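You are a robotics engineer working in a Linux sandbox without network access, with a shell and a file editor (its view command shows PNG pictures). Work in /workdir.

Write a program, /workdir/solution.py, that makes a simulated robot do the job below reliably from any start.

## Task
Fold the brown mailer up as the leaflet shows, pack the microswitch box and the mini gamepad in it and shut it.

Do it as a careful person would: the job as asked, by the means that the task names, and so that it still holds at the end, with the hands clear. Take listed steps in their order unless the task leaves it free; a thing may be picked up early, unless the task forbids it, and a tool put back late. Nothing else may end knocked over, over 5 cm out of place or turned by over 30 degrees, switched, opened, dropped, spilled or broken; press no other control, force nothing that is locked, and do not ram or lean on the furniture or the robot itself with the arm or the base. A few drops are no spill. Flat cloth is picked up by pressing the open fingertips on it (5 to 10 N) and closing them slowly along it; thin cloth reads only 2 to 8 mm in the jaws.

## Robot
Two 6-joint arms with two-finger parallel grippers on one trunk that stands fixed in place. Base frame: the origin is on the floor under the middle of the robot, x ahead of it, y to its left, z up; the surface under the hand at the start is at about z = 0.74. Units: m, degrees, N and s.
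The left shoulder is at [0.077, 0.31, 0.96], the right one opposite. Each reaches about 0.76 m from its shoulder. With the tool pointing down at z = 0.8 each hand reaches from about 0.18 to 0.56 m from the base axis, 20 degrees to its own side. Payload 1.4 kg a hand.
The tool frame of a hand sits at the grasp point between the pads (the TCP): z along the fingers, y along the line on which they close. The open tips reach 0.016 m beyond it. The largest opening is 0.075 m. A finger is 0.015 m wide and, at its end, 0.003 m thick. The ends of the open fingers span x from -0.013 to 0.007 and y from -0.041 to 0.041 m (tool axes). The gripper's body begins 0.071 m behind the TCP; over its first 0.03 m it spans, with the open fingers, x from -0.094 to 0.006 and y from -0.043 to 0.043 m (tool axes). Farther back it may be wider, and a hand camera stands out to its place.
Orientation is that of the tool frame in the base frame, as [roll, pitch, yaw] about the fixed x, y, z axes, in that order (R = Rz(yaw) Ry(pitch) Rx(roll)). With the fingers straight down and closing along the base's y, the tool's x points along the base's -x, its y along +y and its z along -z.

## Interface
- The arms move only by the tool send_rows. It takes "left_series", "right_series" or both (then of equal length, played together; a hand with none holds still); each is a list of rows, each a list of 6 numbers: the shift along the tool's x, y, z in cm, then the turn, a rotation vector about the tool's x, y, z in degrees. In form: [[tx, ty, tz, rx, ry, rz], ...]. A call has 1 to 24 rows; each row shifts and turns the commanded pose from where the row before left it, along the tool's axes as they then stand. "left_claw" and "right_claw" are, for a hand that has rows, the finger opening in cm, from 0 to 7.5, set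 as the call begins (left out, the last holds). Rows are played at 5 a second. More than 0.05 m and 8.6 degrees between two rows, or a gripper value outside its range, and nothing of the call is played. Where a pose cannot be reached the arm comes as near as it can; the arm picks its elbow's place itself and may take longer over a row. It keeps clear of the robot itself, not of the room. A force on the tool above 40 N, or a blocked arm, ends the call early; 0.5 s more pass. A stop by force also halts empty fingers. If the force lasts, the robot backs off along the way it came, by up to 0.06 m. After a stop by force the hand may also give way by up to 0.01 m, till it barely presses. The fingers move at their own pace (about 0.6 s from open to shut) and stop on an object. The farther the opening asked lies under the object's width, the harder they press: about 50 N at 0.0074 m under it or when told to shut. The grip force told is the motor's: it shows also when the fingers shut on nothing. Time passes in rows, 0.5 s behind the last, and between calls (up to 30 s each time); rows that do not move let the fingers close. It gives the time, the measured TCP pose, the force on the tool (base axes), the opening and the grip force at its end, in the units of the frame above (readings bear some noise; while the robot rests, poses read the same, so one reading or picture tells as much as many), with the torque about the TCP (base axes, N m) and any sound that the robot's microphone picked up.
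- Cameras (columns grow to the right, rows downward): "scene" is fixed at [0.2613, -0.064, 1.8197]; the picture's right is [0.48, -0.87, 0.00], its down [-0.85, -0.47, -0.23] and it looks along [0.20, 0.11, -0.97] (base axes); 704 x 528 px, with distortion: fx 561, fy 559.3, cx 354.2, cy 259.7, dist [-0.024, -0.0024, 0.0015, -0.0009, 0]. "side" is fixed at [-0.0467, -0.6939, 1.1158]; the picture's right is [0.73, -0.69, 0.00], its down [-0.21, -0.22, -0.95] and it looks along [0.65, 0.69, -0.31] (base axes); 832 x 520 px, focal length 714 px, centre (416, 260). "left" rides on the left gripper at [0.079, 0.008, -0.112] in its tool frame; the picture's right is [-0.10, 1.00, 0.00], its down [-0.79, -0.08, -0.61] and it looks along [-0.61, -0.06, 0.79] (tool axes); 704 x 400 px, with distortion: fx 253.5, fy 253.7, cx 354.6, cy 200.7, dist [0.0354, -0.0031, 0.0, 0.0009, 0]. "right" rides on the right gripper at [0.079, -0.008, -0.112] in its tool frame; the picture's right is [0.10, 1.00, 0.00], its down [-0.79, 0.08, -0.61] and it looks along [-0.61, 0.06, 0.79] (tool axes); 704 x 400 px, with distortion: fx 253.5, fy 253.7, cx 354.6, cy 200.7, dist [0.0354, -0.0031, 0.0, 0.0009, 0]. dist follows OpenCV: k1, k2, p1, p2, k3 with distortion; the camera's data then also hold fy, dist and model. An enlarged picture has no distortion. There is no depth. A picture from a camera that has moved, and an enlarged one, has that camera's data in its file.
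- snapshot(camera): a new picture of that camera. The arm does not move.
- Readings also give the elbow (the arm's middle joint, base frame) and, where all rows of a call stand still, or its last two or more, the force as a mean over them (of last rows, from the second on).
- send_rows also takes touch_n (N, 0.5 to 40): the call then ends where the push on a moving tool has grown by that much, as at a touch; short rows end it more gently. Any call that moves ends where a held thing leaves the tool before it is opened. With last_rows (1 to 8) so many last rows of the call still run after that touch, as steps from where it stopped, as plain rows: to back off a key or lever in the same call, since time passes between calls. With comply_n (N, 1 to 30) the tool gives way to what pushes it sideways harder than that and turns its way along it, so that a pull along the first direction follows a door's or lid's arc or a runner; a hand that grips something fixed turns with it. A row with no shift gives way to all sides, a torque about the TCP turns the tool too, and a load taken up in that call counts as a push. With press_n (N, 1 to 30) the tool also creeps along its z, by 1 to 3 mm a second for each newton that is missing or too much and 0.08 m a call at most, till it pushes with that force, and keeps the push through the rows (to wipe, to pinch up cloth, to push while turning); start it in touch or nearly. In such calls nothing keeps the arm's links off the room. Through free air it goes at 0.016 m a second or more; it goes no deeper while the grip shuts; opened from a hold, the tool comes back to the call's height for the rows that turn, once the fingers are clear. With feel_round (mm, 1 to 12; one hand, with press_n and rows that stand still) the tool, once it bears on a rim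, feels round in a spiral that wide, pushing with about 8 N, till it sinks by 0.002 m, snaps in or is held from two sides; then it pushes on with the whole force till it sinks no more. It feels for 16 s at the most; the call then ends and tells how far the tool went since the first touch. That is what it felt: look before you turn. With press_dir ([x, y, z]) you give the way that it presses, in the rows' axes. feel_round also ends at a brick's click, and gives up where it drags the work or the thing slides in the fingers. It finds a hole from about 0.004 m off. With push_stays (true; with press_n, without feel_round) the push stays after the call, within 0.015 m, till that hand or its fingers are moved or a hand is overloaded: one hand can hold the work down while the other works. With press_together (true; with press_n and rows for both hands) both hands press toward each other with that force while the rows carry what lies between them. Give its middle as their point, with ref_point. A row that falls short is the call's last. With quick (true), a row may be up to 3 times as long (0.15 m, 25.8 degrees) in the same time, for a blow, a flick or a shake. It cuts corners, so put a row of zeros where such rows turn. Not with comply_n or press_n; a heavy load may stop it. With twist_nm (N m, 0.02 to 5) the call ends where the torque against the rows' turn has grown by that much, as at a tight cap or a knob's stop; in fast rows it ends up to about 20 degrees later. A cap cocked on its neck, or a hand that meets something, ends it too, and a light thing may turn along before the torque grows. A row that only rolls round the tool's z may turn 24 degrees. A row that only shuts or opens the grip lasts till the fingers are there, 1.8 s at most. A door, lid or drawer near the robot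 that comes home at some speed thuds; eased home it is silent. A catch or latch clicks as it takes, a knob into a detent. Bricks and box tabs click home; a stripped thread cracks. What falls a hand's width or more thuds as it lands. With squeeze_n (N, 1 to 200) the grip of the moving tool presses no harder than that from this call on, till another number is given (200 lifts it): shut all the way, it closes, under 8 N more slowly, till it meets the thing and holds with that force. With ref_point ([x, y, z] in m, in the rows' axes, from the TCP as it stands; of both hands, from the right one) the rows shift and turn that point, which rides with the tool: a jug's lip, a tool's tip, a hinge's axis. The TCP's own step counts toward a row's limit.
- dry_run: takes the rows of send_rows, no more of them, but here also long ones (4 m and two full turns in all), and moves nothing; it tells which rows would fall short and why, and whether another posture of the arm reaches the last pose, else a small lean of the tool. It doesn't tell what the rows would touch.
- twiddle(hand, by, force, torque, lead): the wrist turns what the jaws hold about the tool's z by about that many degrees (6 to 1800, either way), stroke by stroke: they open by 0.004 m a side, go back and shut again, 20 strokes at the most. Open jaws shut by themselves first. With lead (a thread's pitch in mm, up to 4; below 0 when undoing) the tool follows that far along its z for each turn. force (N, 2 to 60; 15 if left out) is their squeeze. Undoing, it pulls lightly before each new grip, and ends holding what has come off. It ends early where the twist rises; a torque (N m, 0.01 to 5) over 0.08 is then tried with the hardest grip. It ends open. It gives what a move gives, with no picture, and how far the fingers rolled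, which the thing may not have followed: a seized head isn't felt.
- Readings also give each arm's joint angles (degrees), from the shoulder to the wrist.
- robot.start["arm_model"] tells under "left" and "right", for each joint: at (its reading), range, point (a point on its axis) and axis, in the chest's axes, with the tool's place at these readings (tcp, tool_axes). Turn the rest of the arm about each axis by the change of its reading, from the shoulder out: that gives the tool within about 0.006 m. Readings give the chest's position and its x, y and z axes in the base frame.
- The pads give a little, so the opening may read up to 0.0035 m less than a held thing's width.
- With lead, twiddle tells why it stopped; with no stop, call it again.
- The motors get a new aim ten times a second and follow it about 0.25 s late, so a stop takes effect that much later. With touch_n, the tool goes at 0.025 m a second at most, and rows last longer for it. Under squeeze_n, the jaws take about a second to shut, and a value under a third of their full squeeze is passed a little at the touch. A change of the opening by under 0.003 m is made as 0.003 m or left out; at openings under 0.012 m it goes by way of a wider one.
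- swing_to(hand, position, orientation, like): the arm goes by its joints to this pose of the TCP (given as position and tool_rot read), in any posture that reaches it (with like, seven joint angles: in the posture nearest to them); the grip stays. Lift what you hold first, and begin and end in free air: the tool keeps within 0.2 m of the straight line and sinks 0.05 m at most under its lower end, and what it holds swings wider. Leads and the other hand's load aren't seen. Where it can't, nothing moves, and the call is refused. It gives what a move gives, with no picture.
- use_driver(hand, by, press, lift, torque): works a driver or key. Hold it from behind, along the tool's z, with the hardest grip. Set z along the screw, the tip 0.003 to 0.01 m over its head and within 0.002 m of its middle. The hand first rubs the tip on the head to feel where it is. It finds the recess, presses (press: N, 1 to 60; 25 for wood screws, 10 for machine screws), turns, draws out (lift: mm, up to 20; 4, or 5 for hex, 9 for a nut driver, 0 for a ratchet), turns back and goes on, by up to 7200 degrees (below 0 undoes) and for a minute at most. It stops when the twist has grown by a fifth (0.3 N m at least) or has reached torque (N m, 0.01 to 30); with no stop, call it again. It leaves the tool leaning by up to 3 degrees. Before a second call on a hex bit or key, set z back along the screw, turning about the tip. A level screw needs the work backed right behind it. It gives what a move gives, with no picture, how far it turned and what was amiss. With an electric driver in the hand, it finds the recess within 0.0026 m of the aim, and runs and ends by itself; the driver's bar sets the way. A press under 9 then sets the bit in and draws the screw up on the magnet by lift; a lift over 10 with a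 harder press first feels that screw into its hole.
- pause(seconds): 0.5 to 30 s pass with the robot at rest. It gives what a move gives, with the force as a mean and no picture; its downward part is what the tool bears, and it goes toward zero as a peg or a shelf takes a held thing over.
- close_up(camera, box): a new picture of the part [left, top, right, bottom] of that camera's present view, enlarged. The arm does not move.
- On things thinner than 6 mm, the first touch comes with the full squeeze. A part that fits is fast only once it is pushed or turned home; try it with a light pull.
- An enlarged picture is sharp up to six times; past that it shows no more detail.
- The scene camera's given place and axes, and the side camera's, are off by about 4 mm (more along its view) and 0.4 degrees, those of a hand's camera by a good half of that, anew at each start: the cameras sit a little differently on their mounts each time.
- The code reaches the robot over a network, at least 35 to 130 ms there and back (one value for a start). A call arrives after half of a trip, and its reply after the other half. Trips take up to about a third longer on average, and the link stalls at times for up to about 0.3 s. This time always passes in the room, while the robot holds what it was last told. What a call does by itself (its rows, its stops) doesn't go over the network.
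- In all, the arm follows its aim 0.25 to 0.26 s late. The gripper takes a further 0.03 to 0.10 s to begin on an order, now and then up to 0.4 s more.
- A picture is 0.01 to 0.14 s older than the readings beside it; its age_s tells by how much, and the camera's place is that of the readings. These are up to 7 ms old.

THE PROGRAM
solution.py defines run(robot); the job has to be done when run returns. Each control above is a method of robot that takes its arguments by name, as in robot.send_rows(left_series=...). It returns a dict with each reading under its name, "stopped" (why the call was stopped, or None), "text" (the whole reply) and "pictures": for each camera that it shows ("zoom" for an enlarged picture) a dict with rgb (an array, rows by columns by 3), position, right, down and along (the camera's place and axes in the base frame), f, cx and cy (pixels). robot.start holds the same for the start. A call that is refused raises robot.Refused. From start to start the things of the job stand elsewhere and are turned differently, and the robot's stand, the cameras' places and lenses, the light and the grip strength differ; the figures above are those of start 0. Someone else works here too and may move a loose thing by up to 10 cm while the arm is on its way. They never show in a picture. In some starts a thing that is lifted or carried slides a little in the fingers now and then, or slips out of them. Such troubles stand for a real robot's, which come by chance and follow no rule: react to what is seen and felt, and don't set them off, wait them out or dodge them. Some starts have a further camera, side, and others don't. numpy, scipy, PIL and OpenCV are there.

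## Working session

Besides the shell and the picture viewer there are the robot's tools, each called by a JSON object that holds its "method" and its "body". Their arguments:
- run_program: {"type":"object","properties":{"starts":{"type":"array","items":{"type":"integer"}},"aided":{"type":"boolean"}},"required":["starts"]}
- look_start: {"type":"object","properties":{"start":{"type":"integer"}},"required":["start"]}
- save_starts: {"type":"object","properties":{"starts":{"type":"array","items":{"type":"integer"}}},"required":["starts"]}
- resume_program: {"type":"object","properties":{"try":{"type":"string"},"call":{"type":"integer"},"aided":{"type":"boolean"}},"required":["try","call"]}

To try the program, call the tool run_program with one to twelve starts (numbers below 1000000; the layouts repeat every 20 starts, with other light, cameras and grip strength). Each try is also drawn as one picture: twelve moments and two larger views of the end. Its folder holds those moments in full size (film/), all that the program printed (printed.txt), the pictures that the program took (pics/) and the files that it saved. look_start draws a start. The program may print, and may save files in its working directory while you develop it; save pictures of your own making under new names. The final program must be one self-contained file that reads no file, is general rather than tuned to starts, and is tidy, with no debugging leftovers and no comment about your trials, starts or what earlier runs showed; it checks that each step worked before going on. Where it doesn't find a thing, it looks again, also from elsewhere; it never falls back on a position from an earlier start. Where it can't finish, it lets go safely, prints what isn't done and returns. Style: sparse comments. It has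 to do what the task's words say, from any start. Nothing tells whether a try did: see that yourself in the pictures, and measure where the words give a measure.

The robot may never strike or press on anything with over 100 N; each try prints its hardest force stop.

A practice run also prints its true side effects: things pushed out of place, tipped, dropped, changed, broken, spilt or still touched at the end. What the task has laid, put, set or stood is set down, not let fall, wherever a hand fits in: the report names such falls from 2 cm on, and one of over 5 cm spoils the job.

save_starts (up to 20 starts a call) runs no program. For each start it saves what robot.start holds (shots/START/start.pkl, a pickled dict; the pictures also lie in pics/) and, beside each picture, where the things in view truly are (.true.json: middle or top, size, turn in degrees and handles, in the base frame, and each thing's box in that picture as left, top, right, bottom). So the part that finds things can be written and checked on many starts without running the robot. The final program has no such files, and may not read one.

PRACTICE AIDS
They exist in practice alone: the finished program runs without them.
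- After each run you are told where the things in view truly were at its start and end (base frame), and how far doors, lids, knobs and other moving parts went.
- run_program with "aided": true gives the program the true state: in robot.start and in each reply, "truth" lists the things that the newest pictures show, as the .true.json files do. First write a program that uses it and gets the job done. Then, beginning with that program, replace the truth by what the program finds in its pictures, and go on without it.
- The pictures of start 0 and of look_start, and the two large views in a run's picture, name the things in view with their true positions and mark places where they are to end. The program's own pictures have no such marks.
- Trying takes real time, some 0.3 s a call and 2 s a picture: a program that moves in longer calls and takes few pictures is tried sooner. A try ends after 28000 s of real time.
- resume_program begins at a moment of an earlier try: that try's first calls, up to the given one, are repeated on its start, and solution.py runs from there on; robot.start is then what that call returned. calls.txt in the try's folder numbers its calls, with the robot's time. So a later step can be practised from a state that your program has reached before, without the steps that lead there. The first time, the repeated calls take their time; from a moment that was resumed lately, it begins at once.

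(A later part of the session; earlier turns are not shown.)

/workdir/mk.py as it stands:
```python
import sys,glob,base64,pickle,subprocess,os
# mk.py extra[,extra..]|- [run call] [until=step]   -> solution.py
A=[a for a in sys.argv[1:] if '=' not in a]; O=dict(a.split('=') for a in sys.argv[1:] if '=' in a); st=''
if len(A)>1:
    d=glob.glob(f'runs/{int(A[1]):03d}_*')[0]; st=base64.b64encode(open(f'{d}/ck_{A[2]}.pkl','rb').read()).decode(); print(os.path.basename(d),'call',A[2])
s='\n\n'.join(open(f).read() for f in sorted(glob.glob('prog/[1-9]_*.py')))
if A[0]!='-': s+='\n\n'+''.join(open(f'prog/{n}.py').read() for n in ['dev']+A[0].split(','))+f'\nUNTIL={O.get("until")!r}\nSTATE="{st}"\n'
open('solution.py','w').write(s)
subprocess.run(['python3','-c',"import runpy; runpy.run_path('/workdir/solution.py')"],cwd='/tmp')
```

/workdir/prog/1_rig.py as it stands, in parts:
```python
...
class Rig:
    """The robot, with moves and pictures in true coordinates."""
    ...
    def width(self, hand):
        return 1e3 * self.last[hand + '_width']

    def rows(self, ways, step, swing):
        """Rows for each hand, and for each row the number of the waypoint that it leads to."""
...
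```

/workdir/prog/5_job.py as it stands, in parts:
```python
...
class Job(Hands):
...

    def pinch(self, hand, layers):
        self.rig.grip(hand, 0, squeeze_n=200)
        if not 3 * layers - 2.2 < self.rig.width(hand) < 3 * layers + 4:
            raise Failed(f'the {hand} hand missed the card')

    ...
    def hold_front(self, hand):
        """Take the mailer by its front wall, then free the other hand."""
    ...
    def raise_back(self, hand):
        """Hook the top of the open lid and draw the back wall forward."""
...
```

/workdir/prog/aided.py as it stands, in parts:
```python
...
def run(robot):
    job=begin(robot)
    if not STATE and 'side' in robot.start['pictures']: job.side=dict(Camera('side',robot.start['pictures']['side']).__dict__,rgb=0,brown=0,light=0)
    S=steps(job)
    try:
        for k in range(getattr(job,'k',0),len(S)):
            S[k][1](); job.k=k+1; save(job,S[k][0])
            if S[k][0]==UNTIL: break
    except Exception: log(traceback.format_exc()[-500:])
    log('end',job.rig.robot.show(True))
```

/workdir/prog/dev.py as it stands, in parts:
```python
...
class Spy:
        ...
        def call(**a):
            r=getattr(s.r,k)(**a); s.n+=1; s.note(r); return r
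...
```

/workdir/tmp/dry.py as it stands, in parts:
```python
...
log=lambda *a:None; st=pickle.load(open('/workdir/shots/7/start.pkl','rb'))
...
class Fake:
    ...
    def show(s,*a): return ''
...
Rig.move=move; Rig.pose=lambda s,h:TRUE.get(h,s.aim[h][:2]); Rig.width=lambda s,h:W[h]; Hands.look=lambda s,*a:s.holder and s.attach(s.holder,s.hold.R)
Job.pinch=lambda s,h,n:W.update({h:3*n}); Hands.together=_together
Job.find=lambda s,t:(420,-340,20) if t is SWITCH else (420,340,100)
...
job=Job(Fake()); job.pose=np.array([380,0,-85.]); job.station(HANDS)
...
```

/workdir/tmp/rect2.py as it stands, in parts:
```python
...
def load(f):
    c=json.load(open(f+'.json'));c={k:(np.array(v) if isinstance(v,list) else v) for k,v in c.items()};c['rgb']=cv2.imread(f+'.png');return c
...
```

{"method": "run_program", "body": {"starts": [7], "aided": true}}

```text
start 7: the program ran to its end; ended at 211 s after 122 calls; force stops 0; side effects: mailer front is still touched; mailer right front ear is still touched; mailer right back ear is still touched; picture: runs/058_start7/film.png
truly, at the start (base frame, m): brown mailer middle [0.412, -0.028, 0.741], turned -83.0 degrees; microswitch box middle [0.514, -0.332, 0.748], turned -22.0 degrees; brown mailer inside top [0.416, -0.027, 0.743], turned -83.0 degrees; mini gamepad middle [0.439, 0.347, 0.748], turned -146.0 degrees; brown mailer right front ear middle [0.347, -0.145, 0.741], turned to -0.0 degrees (shut 90.0, open 0.0); brown mailer front wall middle [0.332, -0.038, 0.741], turned to 0.0 degrees (shut 90.0, open 0.0); brown mailer right outer wall middle [0.428, -0.145, 0.741], turned to -0.0 degrees (shut 90.0, open 0.0); brown mailer right wall top middle [0.432, -0.177, 0.741], turned to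 -0.0 degrees (shut 90.0, open 0.0); brown mailer right inner wall middle [0.436, -0.209, 0.741], turned to -0.0 degrees (shut 90.0, open 0.0); brown mailer left front ear middle [0.32, 0.069, 0.741], turned to -0.0 degrees (shut 90.0, open 0.0); brown mailer right back ear middle [0.505, -0.124, 0.741], turned to 0.0 degrees (shut 90.0, open 0.0); brown mailer back wall middle [0.493, -0.017, 0.741], turned to -0.0 degrees (shut 90.0, open 0.0); brown mailer left outer wall middle [0.397, 0.089, 0.741], turned to -0.0 degrees (shut 90.0, open 0.0); brown mailer left wall top middle [0.393, 0.122, 0.741], turned to -0.0 degrees (shut 90.0, open 0.0); brown mailer left back ear middle [0.477, 0.089, 0.741], turned to 0.0 degrees (shut 90.0, open 0.0); brown mailer right lid wing middle [0.584, -0.105, 0.741], turned to 0.0 degrees (shut 90.0, open 0.0)
truly, at the end (base frame, m): brown mailer middle [0.424, -0.002, 0.741], turned -90.0 degrees; microswitch box middle [0.514, -0.332, 0.748], turned -22.0 degrees; brown mailer inside top [0.428, -0.002, 0.743], turned -90.0 degrees; mini gamepad middle [0.439, 0.347, 0.748], turned -146.0 degrees; brown mailer right back ear middle [0.458, -0.086, 0.773], turned to 91.4 degrees (shut 90.0, open 0.0); brown mailer right front ear middle [0.394, -0.086, 0.77], turned to 91.3 degrees (shut 90.0, open 0.0); brown mailer right outer wall middle [0.424, -0.12, 0.742], turned to 0.1 degrees (shut 90.0, open 0.0); brown mailer front wall middle [0.372, -0.002, 0.771], turned to 89.4 degrees (shut 90.0, open 0.0); brown mailer left front ear middle [0.372, 0.106, 0.77], turned to 0.0 degrees (shut 90.0, open 0.0); brown mailer right wall top middle [0.424, -0.152, 0.742], turned to -0.0 degrees (shut 90.0, open 0.0); brown mailer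 left outer wall middle [0.424, 0.116, 0.742], turned to 0.5 degrees (shut 90.0, open 0.0); brown mailer back wall middle [0.48, -0.002, 0.771], turned to 79.7 degrees (shut 90.0, open 0.0); brown mailer right lid wing middle [0.493, -0.1, 0.849], turned to 0.1 degrees (shut 90.0, open 0.0); brown mailer right inner wall middle [0.424, -0.184, 0.742], turned to -0.0 degrees (shut 90.0, open 0.0); brown mailer left wall top middle [0.424, 0.149, 0.742], turned to 0.1 degrees (shut 90.0, open 0.0); brown mailer left back ear middle [0.48, 0.106, 0.769], turned to 0.0 degrees (shut 90.0, open 0.0)
truly, parts that move: brown mailer right front ear turns from 90 (shut) to 0 (open) degrees: -0 at the start, -0 to 156.6 on the way, 91.3 at the end; brown mailer front wall turns from 90 (shut) to 0 (open) degrees: 0 at the start, -1.5 to 89.5 on the way, 89.4 at the end; brown mailer right outer wall turns from 90 (shut) to 0 (open) degrees: -0 at the start, -0 to 0.6 on the way, 0.1 at the end; brown mailer right wall top turns from 90 (shut) to 0 (open) degrees: -0 at the start, -0 to -0 on the way, -0 at the end; brown mailer right inner wall turns from 90 (shut) to 0 (open) degrees: -0 at the start, -0 to -0 on the way, -0 at the end; brown mailer left front ear turns from 90 (shut) to 0 (open) degrees: -0 at the start, -0 to -0 on the way, 0 at the end; brown mailer right back ear turns from 90 (shut) to 0 (open) degrees: 0 at the start, -4.4 to 146.4 on the way, 91.4 at the end; brown mailer back wall turns from 90 (shut) to 0 (open) degrees: -0 at the start, -0 to 137.9 on the way, 79.7 at the end
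```

```bash
cd /workdir && d=$(ls -d runs/* | tail -1); echo $d; grep -E '^[^ ]|>>' $d/log.txt; tail -12 $d/log.txt
```

```text
runs/058_start7
calib 11 11 [407.1 -29.6 -83. ] [0.7 0.8 0.6 0.7 1.2 0.8] [array([ 0.9,  1. , -0.2,  0.8,  2.4,  1.5]), array([-0.4,  0.8,  0.4,  1.5,  1. ,  3.3]), array([-1.9, -1.3, -1.3, -0.3,  0.3,  0. ])]
shift [-4.9 -1.6 -0.5]
== 19 survey t21  |412 -28 -83
edge 250
== 32 place t36  |395 -2 -87
== 59 t1 t85 
== 75 t2 t131 
== 83 t3 t143 
== 88 shift t149 
== 99 RBE t170 
== 110 RFE t184 
== 119 raise t204 
r('right')),('raise',lambda:job.raise_back('right')),('pinch',lambda:job.hold_ears('right')),
<run_path>.Failed: the right hand missed the card
end back=80 front=89 lid=1 RBE=91 RFE=91 |424 -2 -90
  hold_ears r(85 13 19)e(1 1 -2)F(-2 4 -3)w46 
  hold_ears r(85 13 19)e(0 1 -2)F(-2 2 -1)w46 
r('right')),('raise',lambda:job.raise_back('right')),('pinch',lambda:job.hold_ears('right')),
                                                                                                                                                  ~~~~~~~~~~~~~^^^^^^^^^
  File "solution.py", line 839, in hold_ears
    self.pinch(hand, 2)
    ~~~~~~~~~~^^^^^^^^^
  File "solution.py", line 760, in pinch
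    raise Failed(f'the {hand} hand missed the card')
<run_path>.Failed: the right hand missed the card

end back=80 front=89 lid=1 RBE=91 RFE=91 |424 -2 -90
```

```bash
cd /workdir && grep -E 'light|firm|drag|alone' runs/046_start7/log.txt | cut -c1-140; sed -n '/== 32/,/== 119/p' runs/058_start7/log.txt | cut -c1-130
```

```text
light 23 r [86. 11. 20.] F [-1.  2. -1.] w2 back=81 bearR=90 fearR=90 front=88 | 0.402 -0.001 -92
drag r [85 10 15] e [ 1 -2 -4] F [ -3   5 -12] w2 back=82 bearR=90 fearR=90 front=88 | 0.402 -0.001 -92
drag r [85 10 11] e [ 2 -1 -6] F [  0   4 -21] w2 back=85 bearR=91 fearR=91 front=88 | 0.402 -0.001 -92
firm 23 r [83. 11. 17.] F [ -2.   4. -19.] w2 back=85 bearR=91 fearR=91 front=88 | 0.402 -0.001 -92
alone r [82.  9. 16.] F [ -1.   4. -19.] w2 back=86 bearR=91 fearR=91 front=89 lid=1 | 0.402 -0.001 -92
== 32 place t36  |395 -2 -87
  tip_base r(36 -105 70)e(2 3 -2)F(-9 4 -1)w30 
  press l(-18 100 12)e(-2 -2 -4)F(1 -1 -2)w0 
  press l(-18 100 4)e(1 0 -5)F(-1 0 -9)w0 
  press l(-19 100 9)e(-2 0 0)F(0 -2 -14)w0 
  lift_edge r(36 -120 10)e(3 2 -3)F(1 -1 -1)w30 
  lift_edge r(36 -120 0)e(1 3 -1)F(1 0 -4)w30 
  lift_edge r(36 -108 1)e(1 3 0)F(0 5 -1)w30 
  lift_edge r(36 -80 96)e(-5 -1 2)F(0 6 -1)w30 base=33 front=6 |397 -5 -86
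  lift_edge r(36 -101 56)e(-4 16 0)F(2 -3 -2)w30 base=9 front=1
  tip_base r(38 -119 61)e(0 1 1)F(3 -2 1)w0 
  tip_base r(38 -120 17)e(1 0 -3)F(-1 0 -1)w0 
  tip_base r(38 10 156)e(1 -2 2)F(-1 5 0)w0 base=73 front=5
  tip_base r(38 -126 93)e(1 2 1)F(2 -4 3)w0 base=31 front=1
  tip_base l(-19 100 9)e(0 0 0)F(0 -1 -4)w0 
  tip_base l(-18 53 9)e(0 -2 -1)F(0 -5 -2)w0 base=28 |351 3 -92
  tip_base l(-166 62 140)e(0 1 1)F(0 -7 0)w0 
== 59 t1 t85 
  crease_back l(-150 170 130)e(3 1 -1)F(0 11 1)w0 
  press l(-40 243 12)e(0 0 -5)F(-2 -7 1)w0 
  press l(-40 243 4)e(1 1 -4)F(-3 -11 -6)w0 
  press l(-41 242 8)e(-1 0 0)F(1 9 -12)w0 
  crease_back r(65 -112 116)e(-1 2 0)F(-3 0 -1)w0 
  crease_back r(45 23 160)e(-2 -5 0)F(-2 4 0)w0 back=-7 base=80 front=3 lid=7
  crease_back r(45 110 65)e(1 -18 -12)F(0 0 -2)w0 back=-3 base=137 lid=3
  crease_back r(45 122 53)e(1 -21 -16)F(-5 9 -5)w0 back=-12 base=150 front=-1 lid=12 RBE=-3
  crease_back r(105 -37 156)e(2 -1 0)F(3 -4 -2)w0 back=0 base=80 lid=0 RBE=0
  crease_back l(-241 22 178)e(2 -1 2)F(1 -5 -1)w0 
== 75 t2 t131 
  stand_walls l(-40 21 174)e(0 0 -2)F(0 0 -2)w45 
  stand_walls l(-40 29 127)e(-1 0 -2)F(0 0 -3)w45 
  stand_walls l(-40 -52 26)e(-1 0 -1)F(0 -1 -7)w2 back=70 base=0 front=89
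  stand_walls l(-39 -52 27)e(0 0 0)F(0 -1 -13)w2 
== 83 t3 t143 
  shift l(-36 -50 27)e(0 0 1)F(1 5 -12)w2  |423 -2 -90
== 88 shift t149 
  fold_flap r(131 73 26)e(1 -1 -5)F(-1 0 -1)w0 
  fold_flap r(114 31 26)e(0 1 1)F(-1 -4 4)w0 back=80 RBE=44
  fold_flap r(94 16 24)e(2 -1 -1)F(0 -3 6)w0 RBE=81
  fold_flap r(73 25 29)e(1 -1 -2)F(-2 0 3)w0 back=78 RBE=117
  fold_flap r(55 38 29)e(1 -3 -7)F(-5 6 -4)w0 back=65 RBE=146
  fold_flap r(105 21 25)e(1 0 -3)F(0 4 -4)w0 RBE=75
  fold_flap r(165 -9 95)e(2 -1 1)F(0 -5 5)w0 
== 99 RBE t170 
  fold_flap r(131 -64 41)e(2 -1 -4)F(-1 -2 -4)w0 
  fold_flap r(112 -31 50)e(4 4 -4)F(-1 4 -2)w0 RFE=34
  fold_flap r(94 -14 47)e(-1 3 0)F(-2 3 -2)w0 RFE=73
  fold_flap r(70 -19 50)e(0 1 -1)F(-1 -1 0)w0 RFE=114
  fold_flap r(49 -34 47)e(0 2 2)F(-1 -3 -1)w0 RFE=157
  fold_flap r(105 -21 47)e(1 0 1)F(0 -2 2)w0 RFE=80
  fold_flap r(185 -21 87)e(2 3 3)F(0 0 2)w0 
== 110 RFE t184 
  raise_back r(62 139 190)e(-2 1 0)F(0 2 -1)w0 back=67
  raise_back r(58 38 210)e(0 2 4)F(0 -5 0)w0 back=93 lid=3
  raise_back r(62 124 196)e(2 1 -3)F(-1 7 2)w0 back=80 lid=1
  raise_back r(192 44 231)e(1 -1 1)F(0 -6 -1)w0 
== 119 raise t204 
```

```bash
cd /workdir && python3 - <<'E'
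import re
s=open('prog/5_job.py').read()
s=s.replace("def pinch(self, hand, layers):","def pinch(self, hand):").replace("3 * layers - 2.2 < self.rig.width(hand) < 3 * layers + 4",".8 < self.rig.width(hand) < 7")
s=re.sub(r"self\.pinch\(([^,)]*), \d\)",r"self.pinch(\1)",s)
open('prog/5_job.py','w').write(s)
s=open('tmp/dry.py').read().replace("lambda s,h,n:W.update({h:3*n})","lambda s,h:W.update({h:3})"); open('tmp/dry.py','w').write(s)
s=open('prog/aided.py').read().replace("log(traceback.format_exc()[-500:])","log('ERR',repr(sys.exc_info()[1]),[(f.name,f.lineno) for f in traceback.extract_tb(sys.exc_info()[2])][1:])"); open('prog/aided.py','w').write(s)
E
python3 mk.py aided 58 119
cat > show.sh <<'E'
# show.sh [-v] [n]: logs of the last n runs
v=0; [ "$1" = -v ] && { v=1; shift; }
for d in $(ls -d runs/* | tail -${1:-1}); do echo "## $d"; if [ $v = 1 ]; then cut -c1-150 $d/log.txt; else grep -E '^[^ ]|>>' $d/log.txt | cut -c1-260 | sed -E 's/^== //' | tr '\n' ';'; echo; fi; done
E
```

```text
058_start7 call 119
```

{"method": "resume_program", "body": {"try": "058_start7", "call": 119, "aided": true}}

```text
start 7: the program ran to its end; ended at 253 s after 27 calls; force stops 0; side effects: mailer right back ear is still touched; mailer lid is still touched; mailer does not stay where it was left; picture: runs/059_start7/film.png
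truly, at the start (base frame, m): brown mailer middle [0.412, -0.028, 0.741], turned -83.0 degrees; microswitch box middle [0.514, -0.332, 0.748], turned -22.0 degrees; brown mailer inside top [0.416, -0.027, 0.743], turned -83.0 degrees; mini gamepad middle [0.439, 0.347, 0.748], turned -146.0 degrees; brown mailer right front ear middle [0.347, -0.145, 0.741], turned to -0.0 degrees (shut 90.0, open 0.0); brown mailer front wall middle [0.332, -0.038, 0.741], turned to 0.0 degrees (shut 90.0, open 0.0); brown mailer right outer wall middle [0.428, -0.145, 0.741], turned to -0.0 degrees (shut 90.0, open 0.0); brown mailer right wall top middle [0.432, -0.177, 0.741], turned to -0.0 degrees (shut 90.0, open 0.0); brown mailer right inner wall middle [0.436, -0.209, 0.741], turned to -0.0 degrees (shut 90.0, open 0.0); brown mailer left front ear middle [0.32, 0.069, 0.741], turned to -0.0 degrees (shut 90.0, open 0.0); brown mailer right back ear middle [0.505, -0.124, 0.741], turned to 0.0 degrees (shut 90.0, open 0.0); brown mailer back wall middle [0.493, -0.017, 0.741], turned to -0.0 degrees (shut 90.0, open 0.0); brown mailer left outer wall middle [0.397, 0.089, 0.741], turned to -0.0 degrees (shut 90.0, open 0.0); brown mailer left wall top middle [0.393, 0.122, 0.741], turned to -0.0 degrees (shut 90.0, open 0.0); brown mailer left back ear middle [0.477, 0.089, 0.741], turned to 0.0 degrees (shut 90.0, open 0.0); brown mailer right lid wing middle [0.584, -0.105, 0.741], turned to 0.0 degrees (shut 90.0, open 0.0)
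truly, at the end (base frame, m): brown mailer middle [0.402, -0.07, 0.743], turned -55.0 degrees; microswitch box middle [0.514, -0.332, 0.748], turned -22.0 degrees; brown mailer inside top [0.406, -0.068, 0.745], turned -55.0 degrees; mini gamepad middle [0.439, 0.347, 0.748], turned -146.0 degrees; brown mailer right back ear middle [0.473, -0.107, 0.771], turned to 129.5 degrees (shut 90.0, open 0.0); brown mailer left front ear middle [0.282, -0.023, 0.765], turned to -1.4 degrees (shut 90.0, open 0.0); brown mailer left outer wall middle [0.335, 0.026, 0.745], turned to -0.0 degrees (shut 90.0, open 0.0); brown mailer back wall middle [0.447, -0.039, 0.773], turned to 83.9 degrees (shut 90.0, open 0.0); brown mailer right outer wall middle [0.47, -0.167, 0.742], turned to 2.0 degrees (shut 90.0, open 0.0); brown mailer right front ear middle [0.409, -0.175, 0.777], turned to 79.7 degrees (shut 90.0, open 0.0); brown mailer front wall middle [0.344, -0.112, 0.764], turned to 46.3 degrees (shut 90.0, open 0.0); brown mailer left back ear middle [0.385, 0.048, 0.773], turned to 1.1 degrees (shut 90.0, open 0.0); brown mailer left wall top middle [0.316, 0.053, 0.746], turned to 0.1 degrees (shut 90.0, open 0.0); brown mailer right wall top middle [0.489, -0.194, 0.742], turned to -0.0 degrees (shut 90.0, open 0.0); brown mailer right lid wing middle [0.513, -0.115, 0.849], turned to 0.1 degrees (shut 90.0, open 0.0); brown mailer lid middle [0.457, -0.034, 0.851], turned to -2.3 degrees (shut 90.0, open 0.0)
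truly, parts that move: brown mailer right front ear turns from 90 (shut) to 0 (open) degrees: -0 at the start, -0 to 156.6 on the way, 79.7 at the end; brown mailer front wall turns from 90 (shut) to 0 (open) degrees: 0 at the start, -1.5 to 89.5 on the way, 46.3 at the end; brown mailer right outer wall turns from 90 (shut) to 0 (open) degrees: -0 at the start, -0 to 3.5 on the way, 2 at the end; brown mailer right wall top turns from 90 (shut) to 0 (open) degrees: -0 at the start, -0 to -0 on the way, -0 at the end; brown mailer right inner wall turns from 90 (shut) to 0 (open) degrees: -0 at the start, -0 to -0 on the way, -0 at the end; brown mailer left front ear turns from 90 (shut) to 0 (open) degrees: -0 at the start, -6.9 to -0 on the way, -1.4 at the end; brown mailer right back ear turns from 90 (shut) to 0 (open) degrees: 0 at the start, -4.4 to 146.4 on the way, 129.5 at the end; brown mailer back wall turns from 90 (shut) to 0 (open) degrees: -0 at the start, -0 to 137.9 on the way, 83.9 at the end
```

```bash
cd /workdir && sh show.sh -v
```

```text
## runs/059_start7
  hold_ears r(85 13 19)e(1 1 -2)F(-3 4 -2)w46 back=80 front=90 RBE=74 RFE=80 |424 -2 -90
  hold_ears r(85 13 19)e(0 1 -2)F(-2 2 -1)w46 
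  hold_ears r(85 10 11)e(3 -3 -10)F(-1 4 -22)w2 RBE=91 RFE=91
  let_go l(-36 -52 27)e(1 2 0)F(4 4 -2)w2 
  let_go l(-146 -72 112)e(0 0 4)F(-2 0 2)w30 
== 130 pinch t222 front=88
  fold_flap l(-131 69 32)e(1 1 -2)F(2 5 -5)w0 RFE=80
  fold_flap l(-114 31 26)e(2 5 6)F(2 -3 2)w0 front=52 LBE=7 RBE=99 RO=2 |413 -10 -81
  fold_flap l(-94 16 24)e(-3 -1 -2)F(1 -5 2)w0 RBE=109 |402 -22 -72
  fold_flap l(-73 25 29)e(23 21 7)F(7 1 3)w0 base=3 LBE=1 LW=7 RBE=123 |401 -53 -61
   >> the left forearm leant on something, up to 6 N
  fold_flap l(-55 38 29)e(7 -9 -16)F(8 6 -5)w0 LW=14 lid=-8 RBE=139 RO=4 |397 -85 -47
   >> the left forearm leant on something, up to 6 N
  fold_flap l(-105 21 25)e(0 -2 0)F(0 2 -2)w0 back=84 base=0 LW=7 lid=-3 RBE=133 |400 -75 -52
  fold_flap l(-165 -9 95)e(-1 -2 3)F(-1 -2 5)w0 
== 141 LBE t243 RBE=131 RO=2
  fold_flap l(-131 -64 41)e(1 1 0)F(5 0 -4)w0 front=46 LFE=-7 |402 -72 -54
  fold_flap l(-112 -31 50)e(-7 -6 -4)F(5 2 -2)w0 LFE=-1
  fold_flap l(-94 -14 47)e(-7 0 -5)F(4 1 -1)w0 
  fold_flap l(-70 -19 50)e(-3 4 -3)F(2 -1 0)w0 
   >> left hand out of reach, approached as far as the arm can: row 3 (row 3: the arm would meet the other arm; short by 0.006 m and 0.0 degrees)
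ERR Failed('an arm was stopped on its way') [('<lambda>', 1170), ('fold_front_ear', 815), ('fold_flap', 789), ('go', 537), ('together', 1121), ('toget
end back=84 front=46 LBE=1 LFE=-1 LW=7 lid=-2 RBE=130 RFE=80 RO=2 |402 -70 -55
```

```bash
cd /workdir && cat > tmp/looks.py <<'E'
# looks.py run call[,call] [cams] -> tmp/a.png
import sys,pickle,glob,cv2,numpy as np
d=glob.glob(f'/workdir/runs/{int(sys.argv[1]):03d}_*')[0]; rows=[]
for n in sys.argv[2].split(','):
    f=sorted(f for f in glob.glob(d+'/look_*.pkl') if int(f[-7:-4])<=int(n))[-1]; L=pickle.load(open(f,'rb')); r=[]
    for c in L['cams']:
        im=cv2.imdecode(c['rgb'],1)[...,::-1]; r.append(cv2.resize(im,(int(im.shape[1]*340/im.shape[0]),340),interpolation=cv2.INTER_AREA))
    rows.append(np.hstack(r))
w=max(r.shape[1] for r in rows); cv2.imwrite('/workdir/tmp/a.png',np.vstack([np.pad(r,((0,0),(0,w-r.shape[1]),(0,0))) for r in rows]))
E
python3 tmp/looks.py 58 44,75,88,119; cp tmp/a.png tmp/b.png; python3 tmp/looks.py 59 130
```

```text
(no output)
```

View /workdir/tmp/b.png

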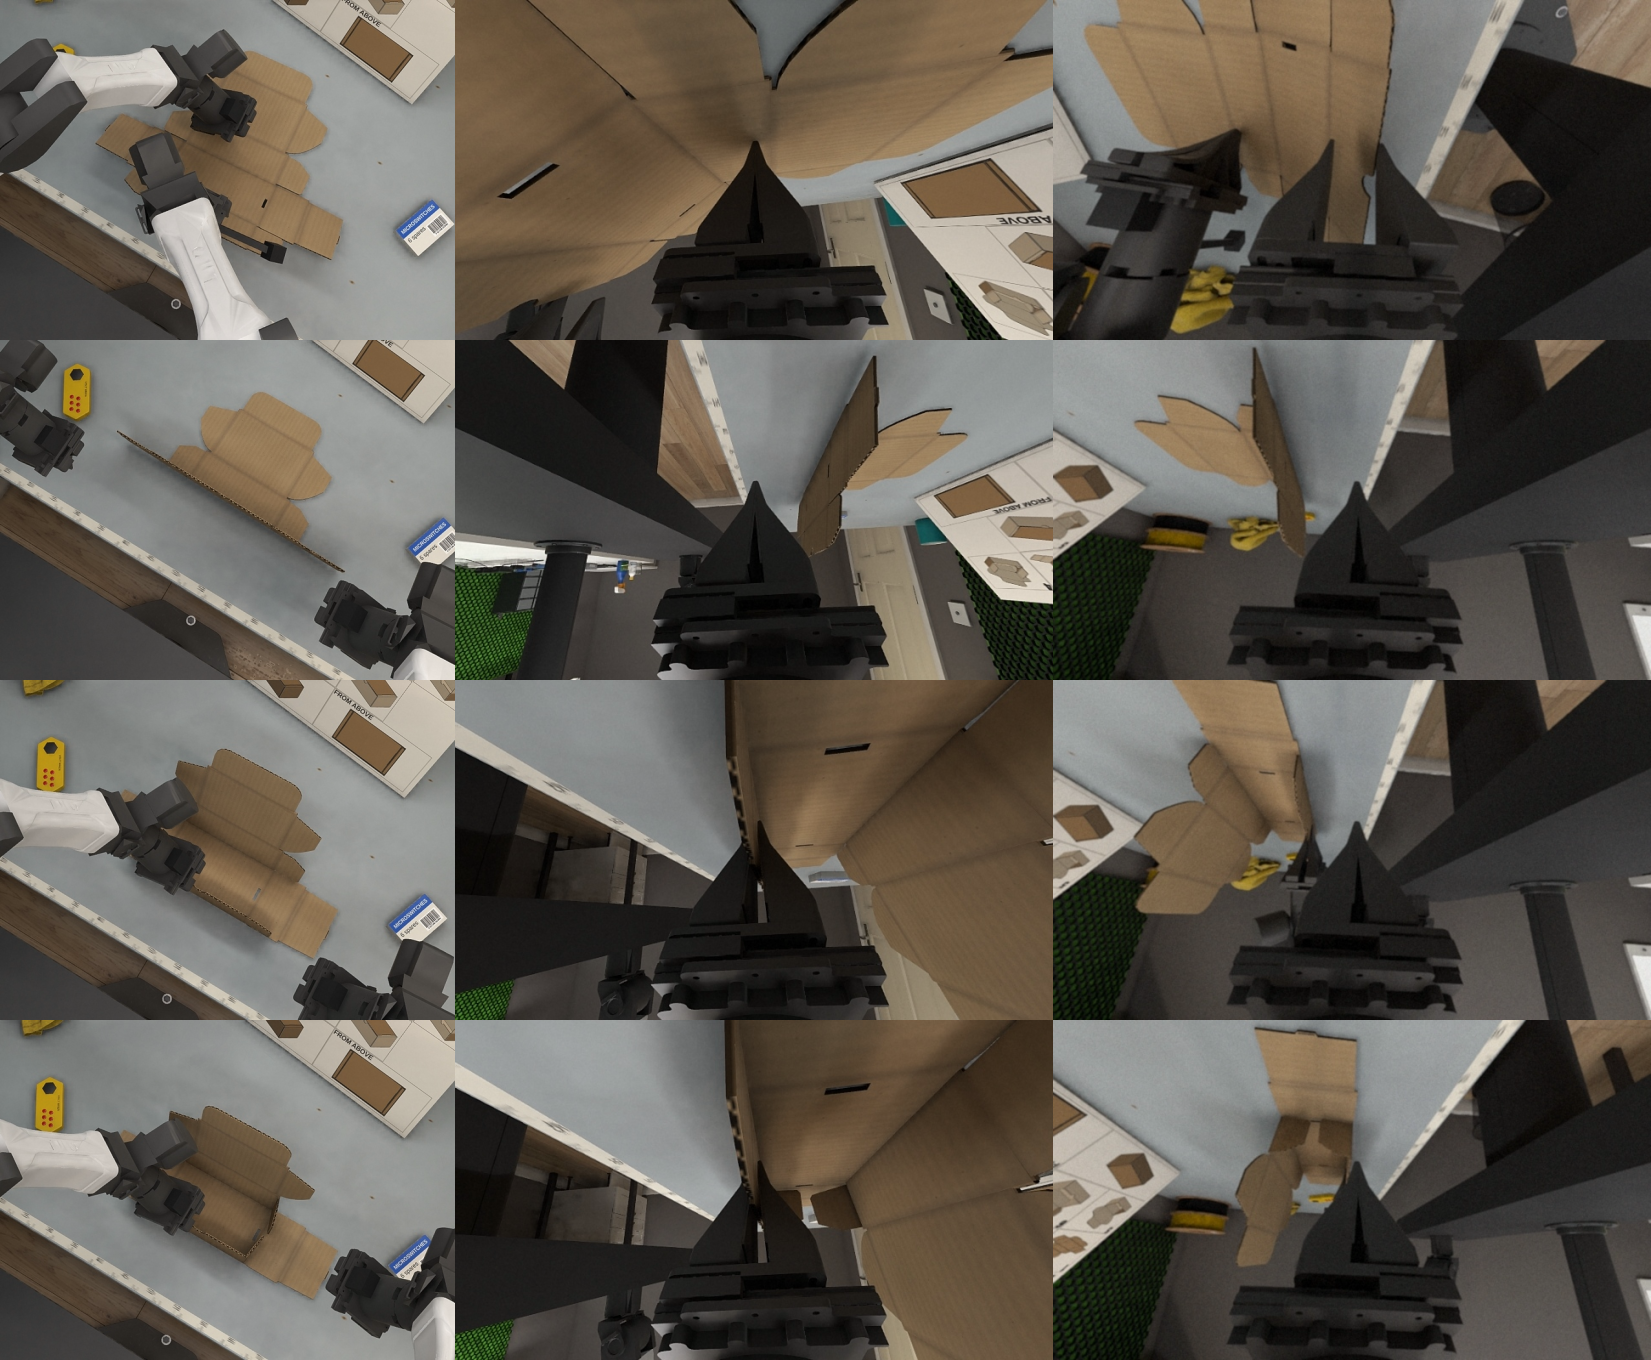

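View /workdir/tmp/a.png

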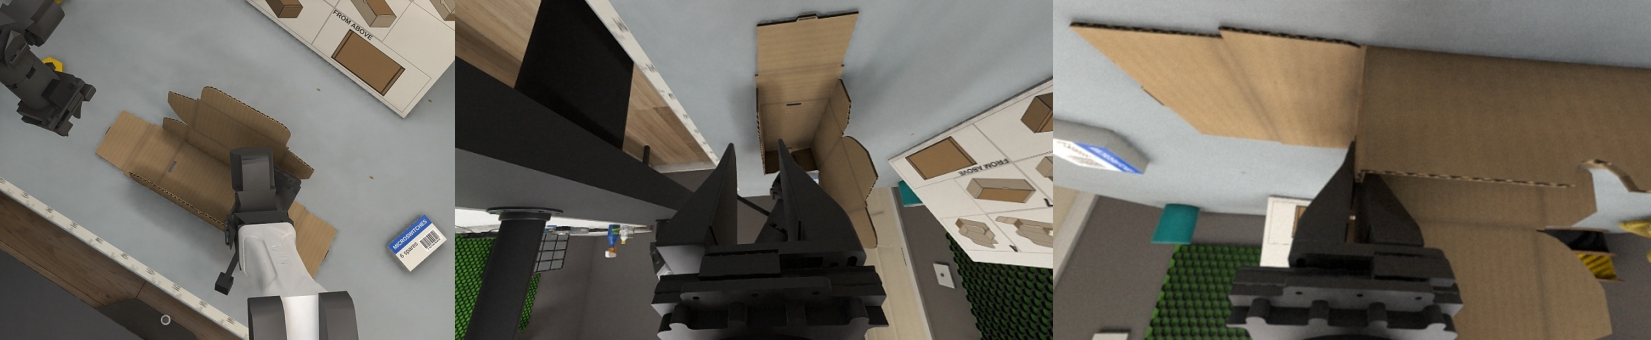

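```bash
cd /workdir
cat > prog/x.py <<'E'
_steps=steps
def steps(job):
    S=dict(_steps(job))
    S['frontR0']=lambda:job.hold_front('right'); S['raise']=lambda:job.raise_back('left')
    return [(k,S[k]) for k in 'survey place t1 t2 t3 shift RBE RFE frontR0 LBE LFE raise rollL front rollR packR packL square RW frontR LW free lid bend crease shut'.split()]
def wait(s,t):
    for _ in range({8:4,3:1}.get(t,1)): s.last=s.robot.pause(seconds=30); log('  wait',s.robot.show())
Rig.wait=wait
E
python3 mk.py aided,x 58 59 until=rollR
```

```text
058_start7 call 59
```

{"method": "resume_program", "body": {"try": "058_start7", "call": 59, "aided": true}}

```text
start 7: the program ran to its end; ended at 439 s after 119 calls; force stops 0; side effects: mailer front is still touched; picture: runs/060_start7/film.png
truly, at the start (base frame, m): brown mailer middle [0.412, -0.028, 0.741], turned -83.0 degrees; microswitch box middle [0.514, -0.332, 0.748], turned -22.0 degrees; brown mailer inside top [0.416, -0.027, 0.743], turned -83.0 degrees; mini gamepad middle [0.439, 0.347, 0.748], turned -146.0 degrees; brown mailer right front ear middle [0.347, -0.145, 0.741], turned to -0.0 degrees (shut 90.0, open 0.0); brown mailer front wall middle [0.332, -0.038, 0.741], turned to 0.0 degrees (shut 90.0, open 0.0); brown mailer right outer wall middle [0.428, -0.145, 0.741], turned to -0.0 degrees (shut 90.0, open 0.0); brown mailer right wall top middle [0.432, -0.177, 0.741], turned to -0.0 degrees (shut 90.0, open 0.0); brown mailer right inner wall middle [0.436, -0.209, 0.741], turned to -0.0 degrees (shut 90.0, open 0.0); brown mailer left front ear middle [0.32, 0.069, 0.741], turned to -0.0 degrees (shut 90.0, open 0.0); brown mailer right back ear middle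 [0.505, -0.124, 0.741], turned to 0.0 degrees (shut 90.0, open 0.0); brown mailer back wall middle [0.493, -0.017, 0.741], turned to -0.0 degrees (shut 90.0, open 0.0); brown mailer left outer wall middle [0.397, 0.089, 0.741], turned to -0.0 degrees (shut 90.0, open 0.0); brown mailer left wall top middle [0.393, 0.122, 0.741], turned to -0.0 degrees (shut 90.0, open 0.0); brown mailer left back ear middle [0.477, 0.089, 0.741], turned to 0.0 degrees (shut 90.0, open 0.0); brown mailer right lid wing middle [0.584, -0.105, 0.741], turned to 0.0 degrees (shut 90.0, open 0.0)
truly, at the end (base frame, m): brown mailer middle [0.427, -0.003, 0.741], turned -91.0 degrees; microswitch box middle [0.514, -0.332, 0.748], turned -22.0 degrees; brown mailer inside top [0.431, -0.003, 0.743], turned -91.0 degrees; mini gamepad middle [0.439, 0.347, 0.748], turned -146.0 degrees; brown mailer right front ear middle [0.395, -0.091, 0.77], turned to 78.6 degrees (shut 90.0, open 0.0); brown mailer front wall middle [0.375, -0.002, 0.771], turned to 89.4 degrees (shut 90.0, open 0.0); brown mailer right outer wall middle [0.424, -0.121, 0.742], turned to 0.4 degrees (shut 90.0, open 0.0); brown mailer right back ear middle [0.462, -0.094, 0.774], turned to 76.2 degrees (shut 90.0, open 0.0); brown mailer right wall top middle [0.424, -0.154, 0.742], turned to -0.0 degrees (shut 90.0, open 0.0); brown mailer back wall middle [0.485, -0.004, 0.77], turned to 76.6 degrees (shut 90.0, open 0.0); brown mailer left front ear middle [0.399, 0.084, 0.77], turned to 85.8 degrees (shut 90.0, open 0.0); brown mailer right lid wing middle [0.501, -0.103, 0.848], turned to 0.1 degrees (shut 90.0, open 0.0); brown mailer right inner wall middle [0.423, -0.185, 0.742], turned to -0.0 degrees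 (shut 90.0, open 0.0); brown mailer lid middle [0.503, -0.004, 0.848], turned to 1.0 degrees (shut 90.0, open 0.0); brown mailer left wall top middle [0.429, 0.123, 0.791], turned to 32.0 degrees (shut 90.0, open 0.0); brown mailer left inner wall middle [0.429, 0.097, 0.806], turned to 72.2 degrees (shut 90.0, open 0.0)
truly, parts that move: brown mailer right front ear turns from 90 (shut) to 0 (open) degrees: -0 at the start, -0 to 153.4 on the way, 78.6 at the end; brown mailer front wall turns from 90 (shut) to 0 (open) degrees: 0 at the start, -2.6 to 89.7 on the way, 89.4 at the end; brown mailer right outer wall turns from 90 (shut) to 0 (open) degrees: -0 at the start, -0.4 to 0.6 on the way, 0.4 at the end; brown mailer right wall top turns from 90 (shut) to 0 (open) degrees: -0 at the start, -0 to -0 on the way, -0 at the end; brown mailer right inner wall turns from 90 (shut) to 0 (open) degrees: -0 at the start, -0 to -0 on the way, -0 at the end; brown mailer left front ear turns from 90 (shut) to 0 (open) degrees: -0 at the start, -0 to 153 on the way, 85.8 at the end; brown mailer right back ear turns from 90 (shut) to 0 (open) degrees: 0 at the start, -4.9 to 148.8 on the way, 76.2 at the end; brown mailer back wall turns from 90 (shut) to 0 (open) degrees: -0 at the start, -0 to 139.1 on the way, 76.6 at the end
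```

```bash
cd /workdir && sh show.sh -v | grep -E '=|>>|ERR' | sed -E 's/F\([^)]*\)//'
```

```text
  crease_back l(-150 170 130)e(3 1 -1)w0 base=28 |351 3 -92
  crease_back r(45 23 160)e(-1 -5 0)w0 back=-8 base=80 front=3 lid=7
  crease_back r(45 110 65)e(2 -19 -14)w0 back=-2 base=137 lid=2
  crease_back r(45 122 53)e(1 -22 -17)w0 back=-11 base=149 front=-2 lid=11 RBE=-3
  wait RBE=-5
  crease_back r(105 -37 156)e(3 -1 -1)w0 back=0 base=82 lid=0
  crease_back l(-242 20 178)e(1 -1 2)w0 RBE=0
== 78 t2 t245 
  stand_walls l(-40 -52 26)e(-1 -1 -2)w2 back=71 base=0 front=89
== 86 t3 t257 
== 91 shift t263 
  fold_flap r(114 31 26)e(0 0 2)w0 back=82 RBE=42
  fold_flap r(94 16 24)e(2 -1 -2)w0 RBE=82
  fold_flap r(73 25 29)e(2 -1 -3)w0 back=78 RBE=120
  fold_flap r(55 38 29)e(3 -4 -8)w0 back=66 RBE=149
  fold_flap r(105 21 25)e(2 -1 -3)w0 RBE=76
== 102 RBE t284 
  fold_flap r(112 -31 50)e(4 6 -4)w0 RFE=34
  fold_flap r(94 -14 47)e(-1 3 0)w0 RFE=74
  fold_flap r(70 -19 50)e(0 0 -1)w0 RFE=114
  fold_flap r(49 -34 47)e(1 0 2)w0 RFE=153
  fold_flap r(105 -21 47)e(1 0 2)w0 RFE=79
== 113 RFE t298 
== 123 frontR0 t312 
  fold_flap l(-114 31 26)e(0 0 3)w0 back=76 LBE=42
  fold_flap l(-94 16 24)e(-1 0 0)w0 back=78 LBE=77
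  fold_flap l(-73 25 29)e(-1 -2 -2)w0 back=76 LBE=113
  fold_flap l(-55 38 29)e(0 -3 -5)w0 back=67 LBE=145
  fold_flap l(-105 21 25)e(0 0 0)w0 LBE=74
== 134 LBE t333 
  fold_flap l(-112 -31 50)e(-4 5 -2)w0 LFE=34
  fold_flap l(-94 -14 47)e(1 4 2)w0 LFE=71
  fold_flap l(-70 -19 50)e(1 0 0)w0 LFE=110
  fold_flap l(-49 -34 47)e(-1 0 2)w0 LFE=153
  fold_flap l(-105 -21 47)e(-2 0 4)w0 LFE=78
== 145 LFE t347 
  raise_back l(-58 38 210)e(1 0 4)w0 back=93 lid=2
  raise_back l(-62 124 196)e(-2 1 -1)w0 back=82
== 154 raise t394 
  roll r(38 -51 63)e(0 0 0)w2 back=78 front=74 |423 1 -91
  roll l(-209 -7 35)e(3 -3 3)w0 LI=2 LO=4 LT=2
  roll r(38 -51 37)e(0 0 0)w2 front=89 LI=4 LO=8 LT=5 |427 -3 -91
  roll l(-144 -21 95)e(-4 2 0)w0 back=76 LBE=76 LFE=85 LI=8 LO=51 LT=15
  roll l(-127 -39 117)e(-3 -2 -1)w0 back=74 LBE=82 LFE=87 LI=4 LO=68 LT=11
  roll l(-61 -17 94)e(2 4 4)w45 LBE=91 LFE=90 LI=13 LO=90 LT=30
  roll l(-44 -17 67)e(7 3 8)w45 LBE=96 LI=44 LT=63
  roll l(-47 -17 45)e(9 3 5)w45 LI=78
  roll l(-68 -12 22)e(-2 2 2)w45 LBE=89 LI=82 LO=88 LT=59
  roll l(-75 -12 22)e(-1 1 3)w30 LI=104 LT=53
  roll l(-85 -12 22)e(-1 1 4)w9 LI=123 LO=90 LT=55
  roll l(-85 -12 19)e(-4 1 0)w9 back=76 LT=57
  roll l(-85 -12 22)e(-7 0 1)w30 LI=117 LT=43
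  roll l(-180 -10 100)e(-1 0 3)w30 LBE=76 LFE=86 LI=72 LO=51 LT=32
ERR Failed('no click') [('<lambda>', 1170), ('check', 1166)]
end back=77 front=89 LBE=76 LFE=86 LI=72 LO=51 LT=32 lid=1 RBE=76 RFE=79 |427 -3 -91
```

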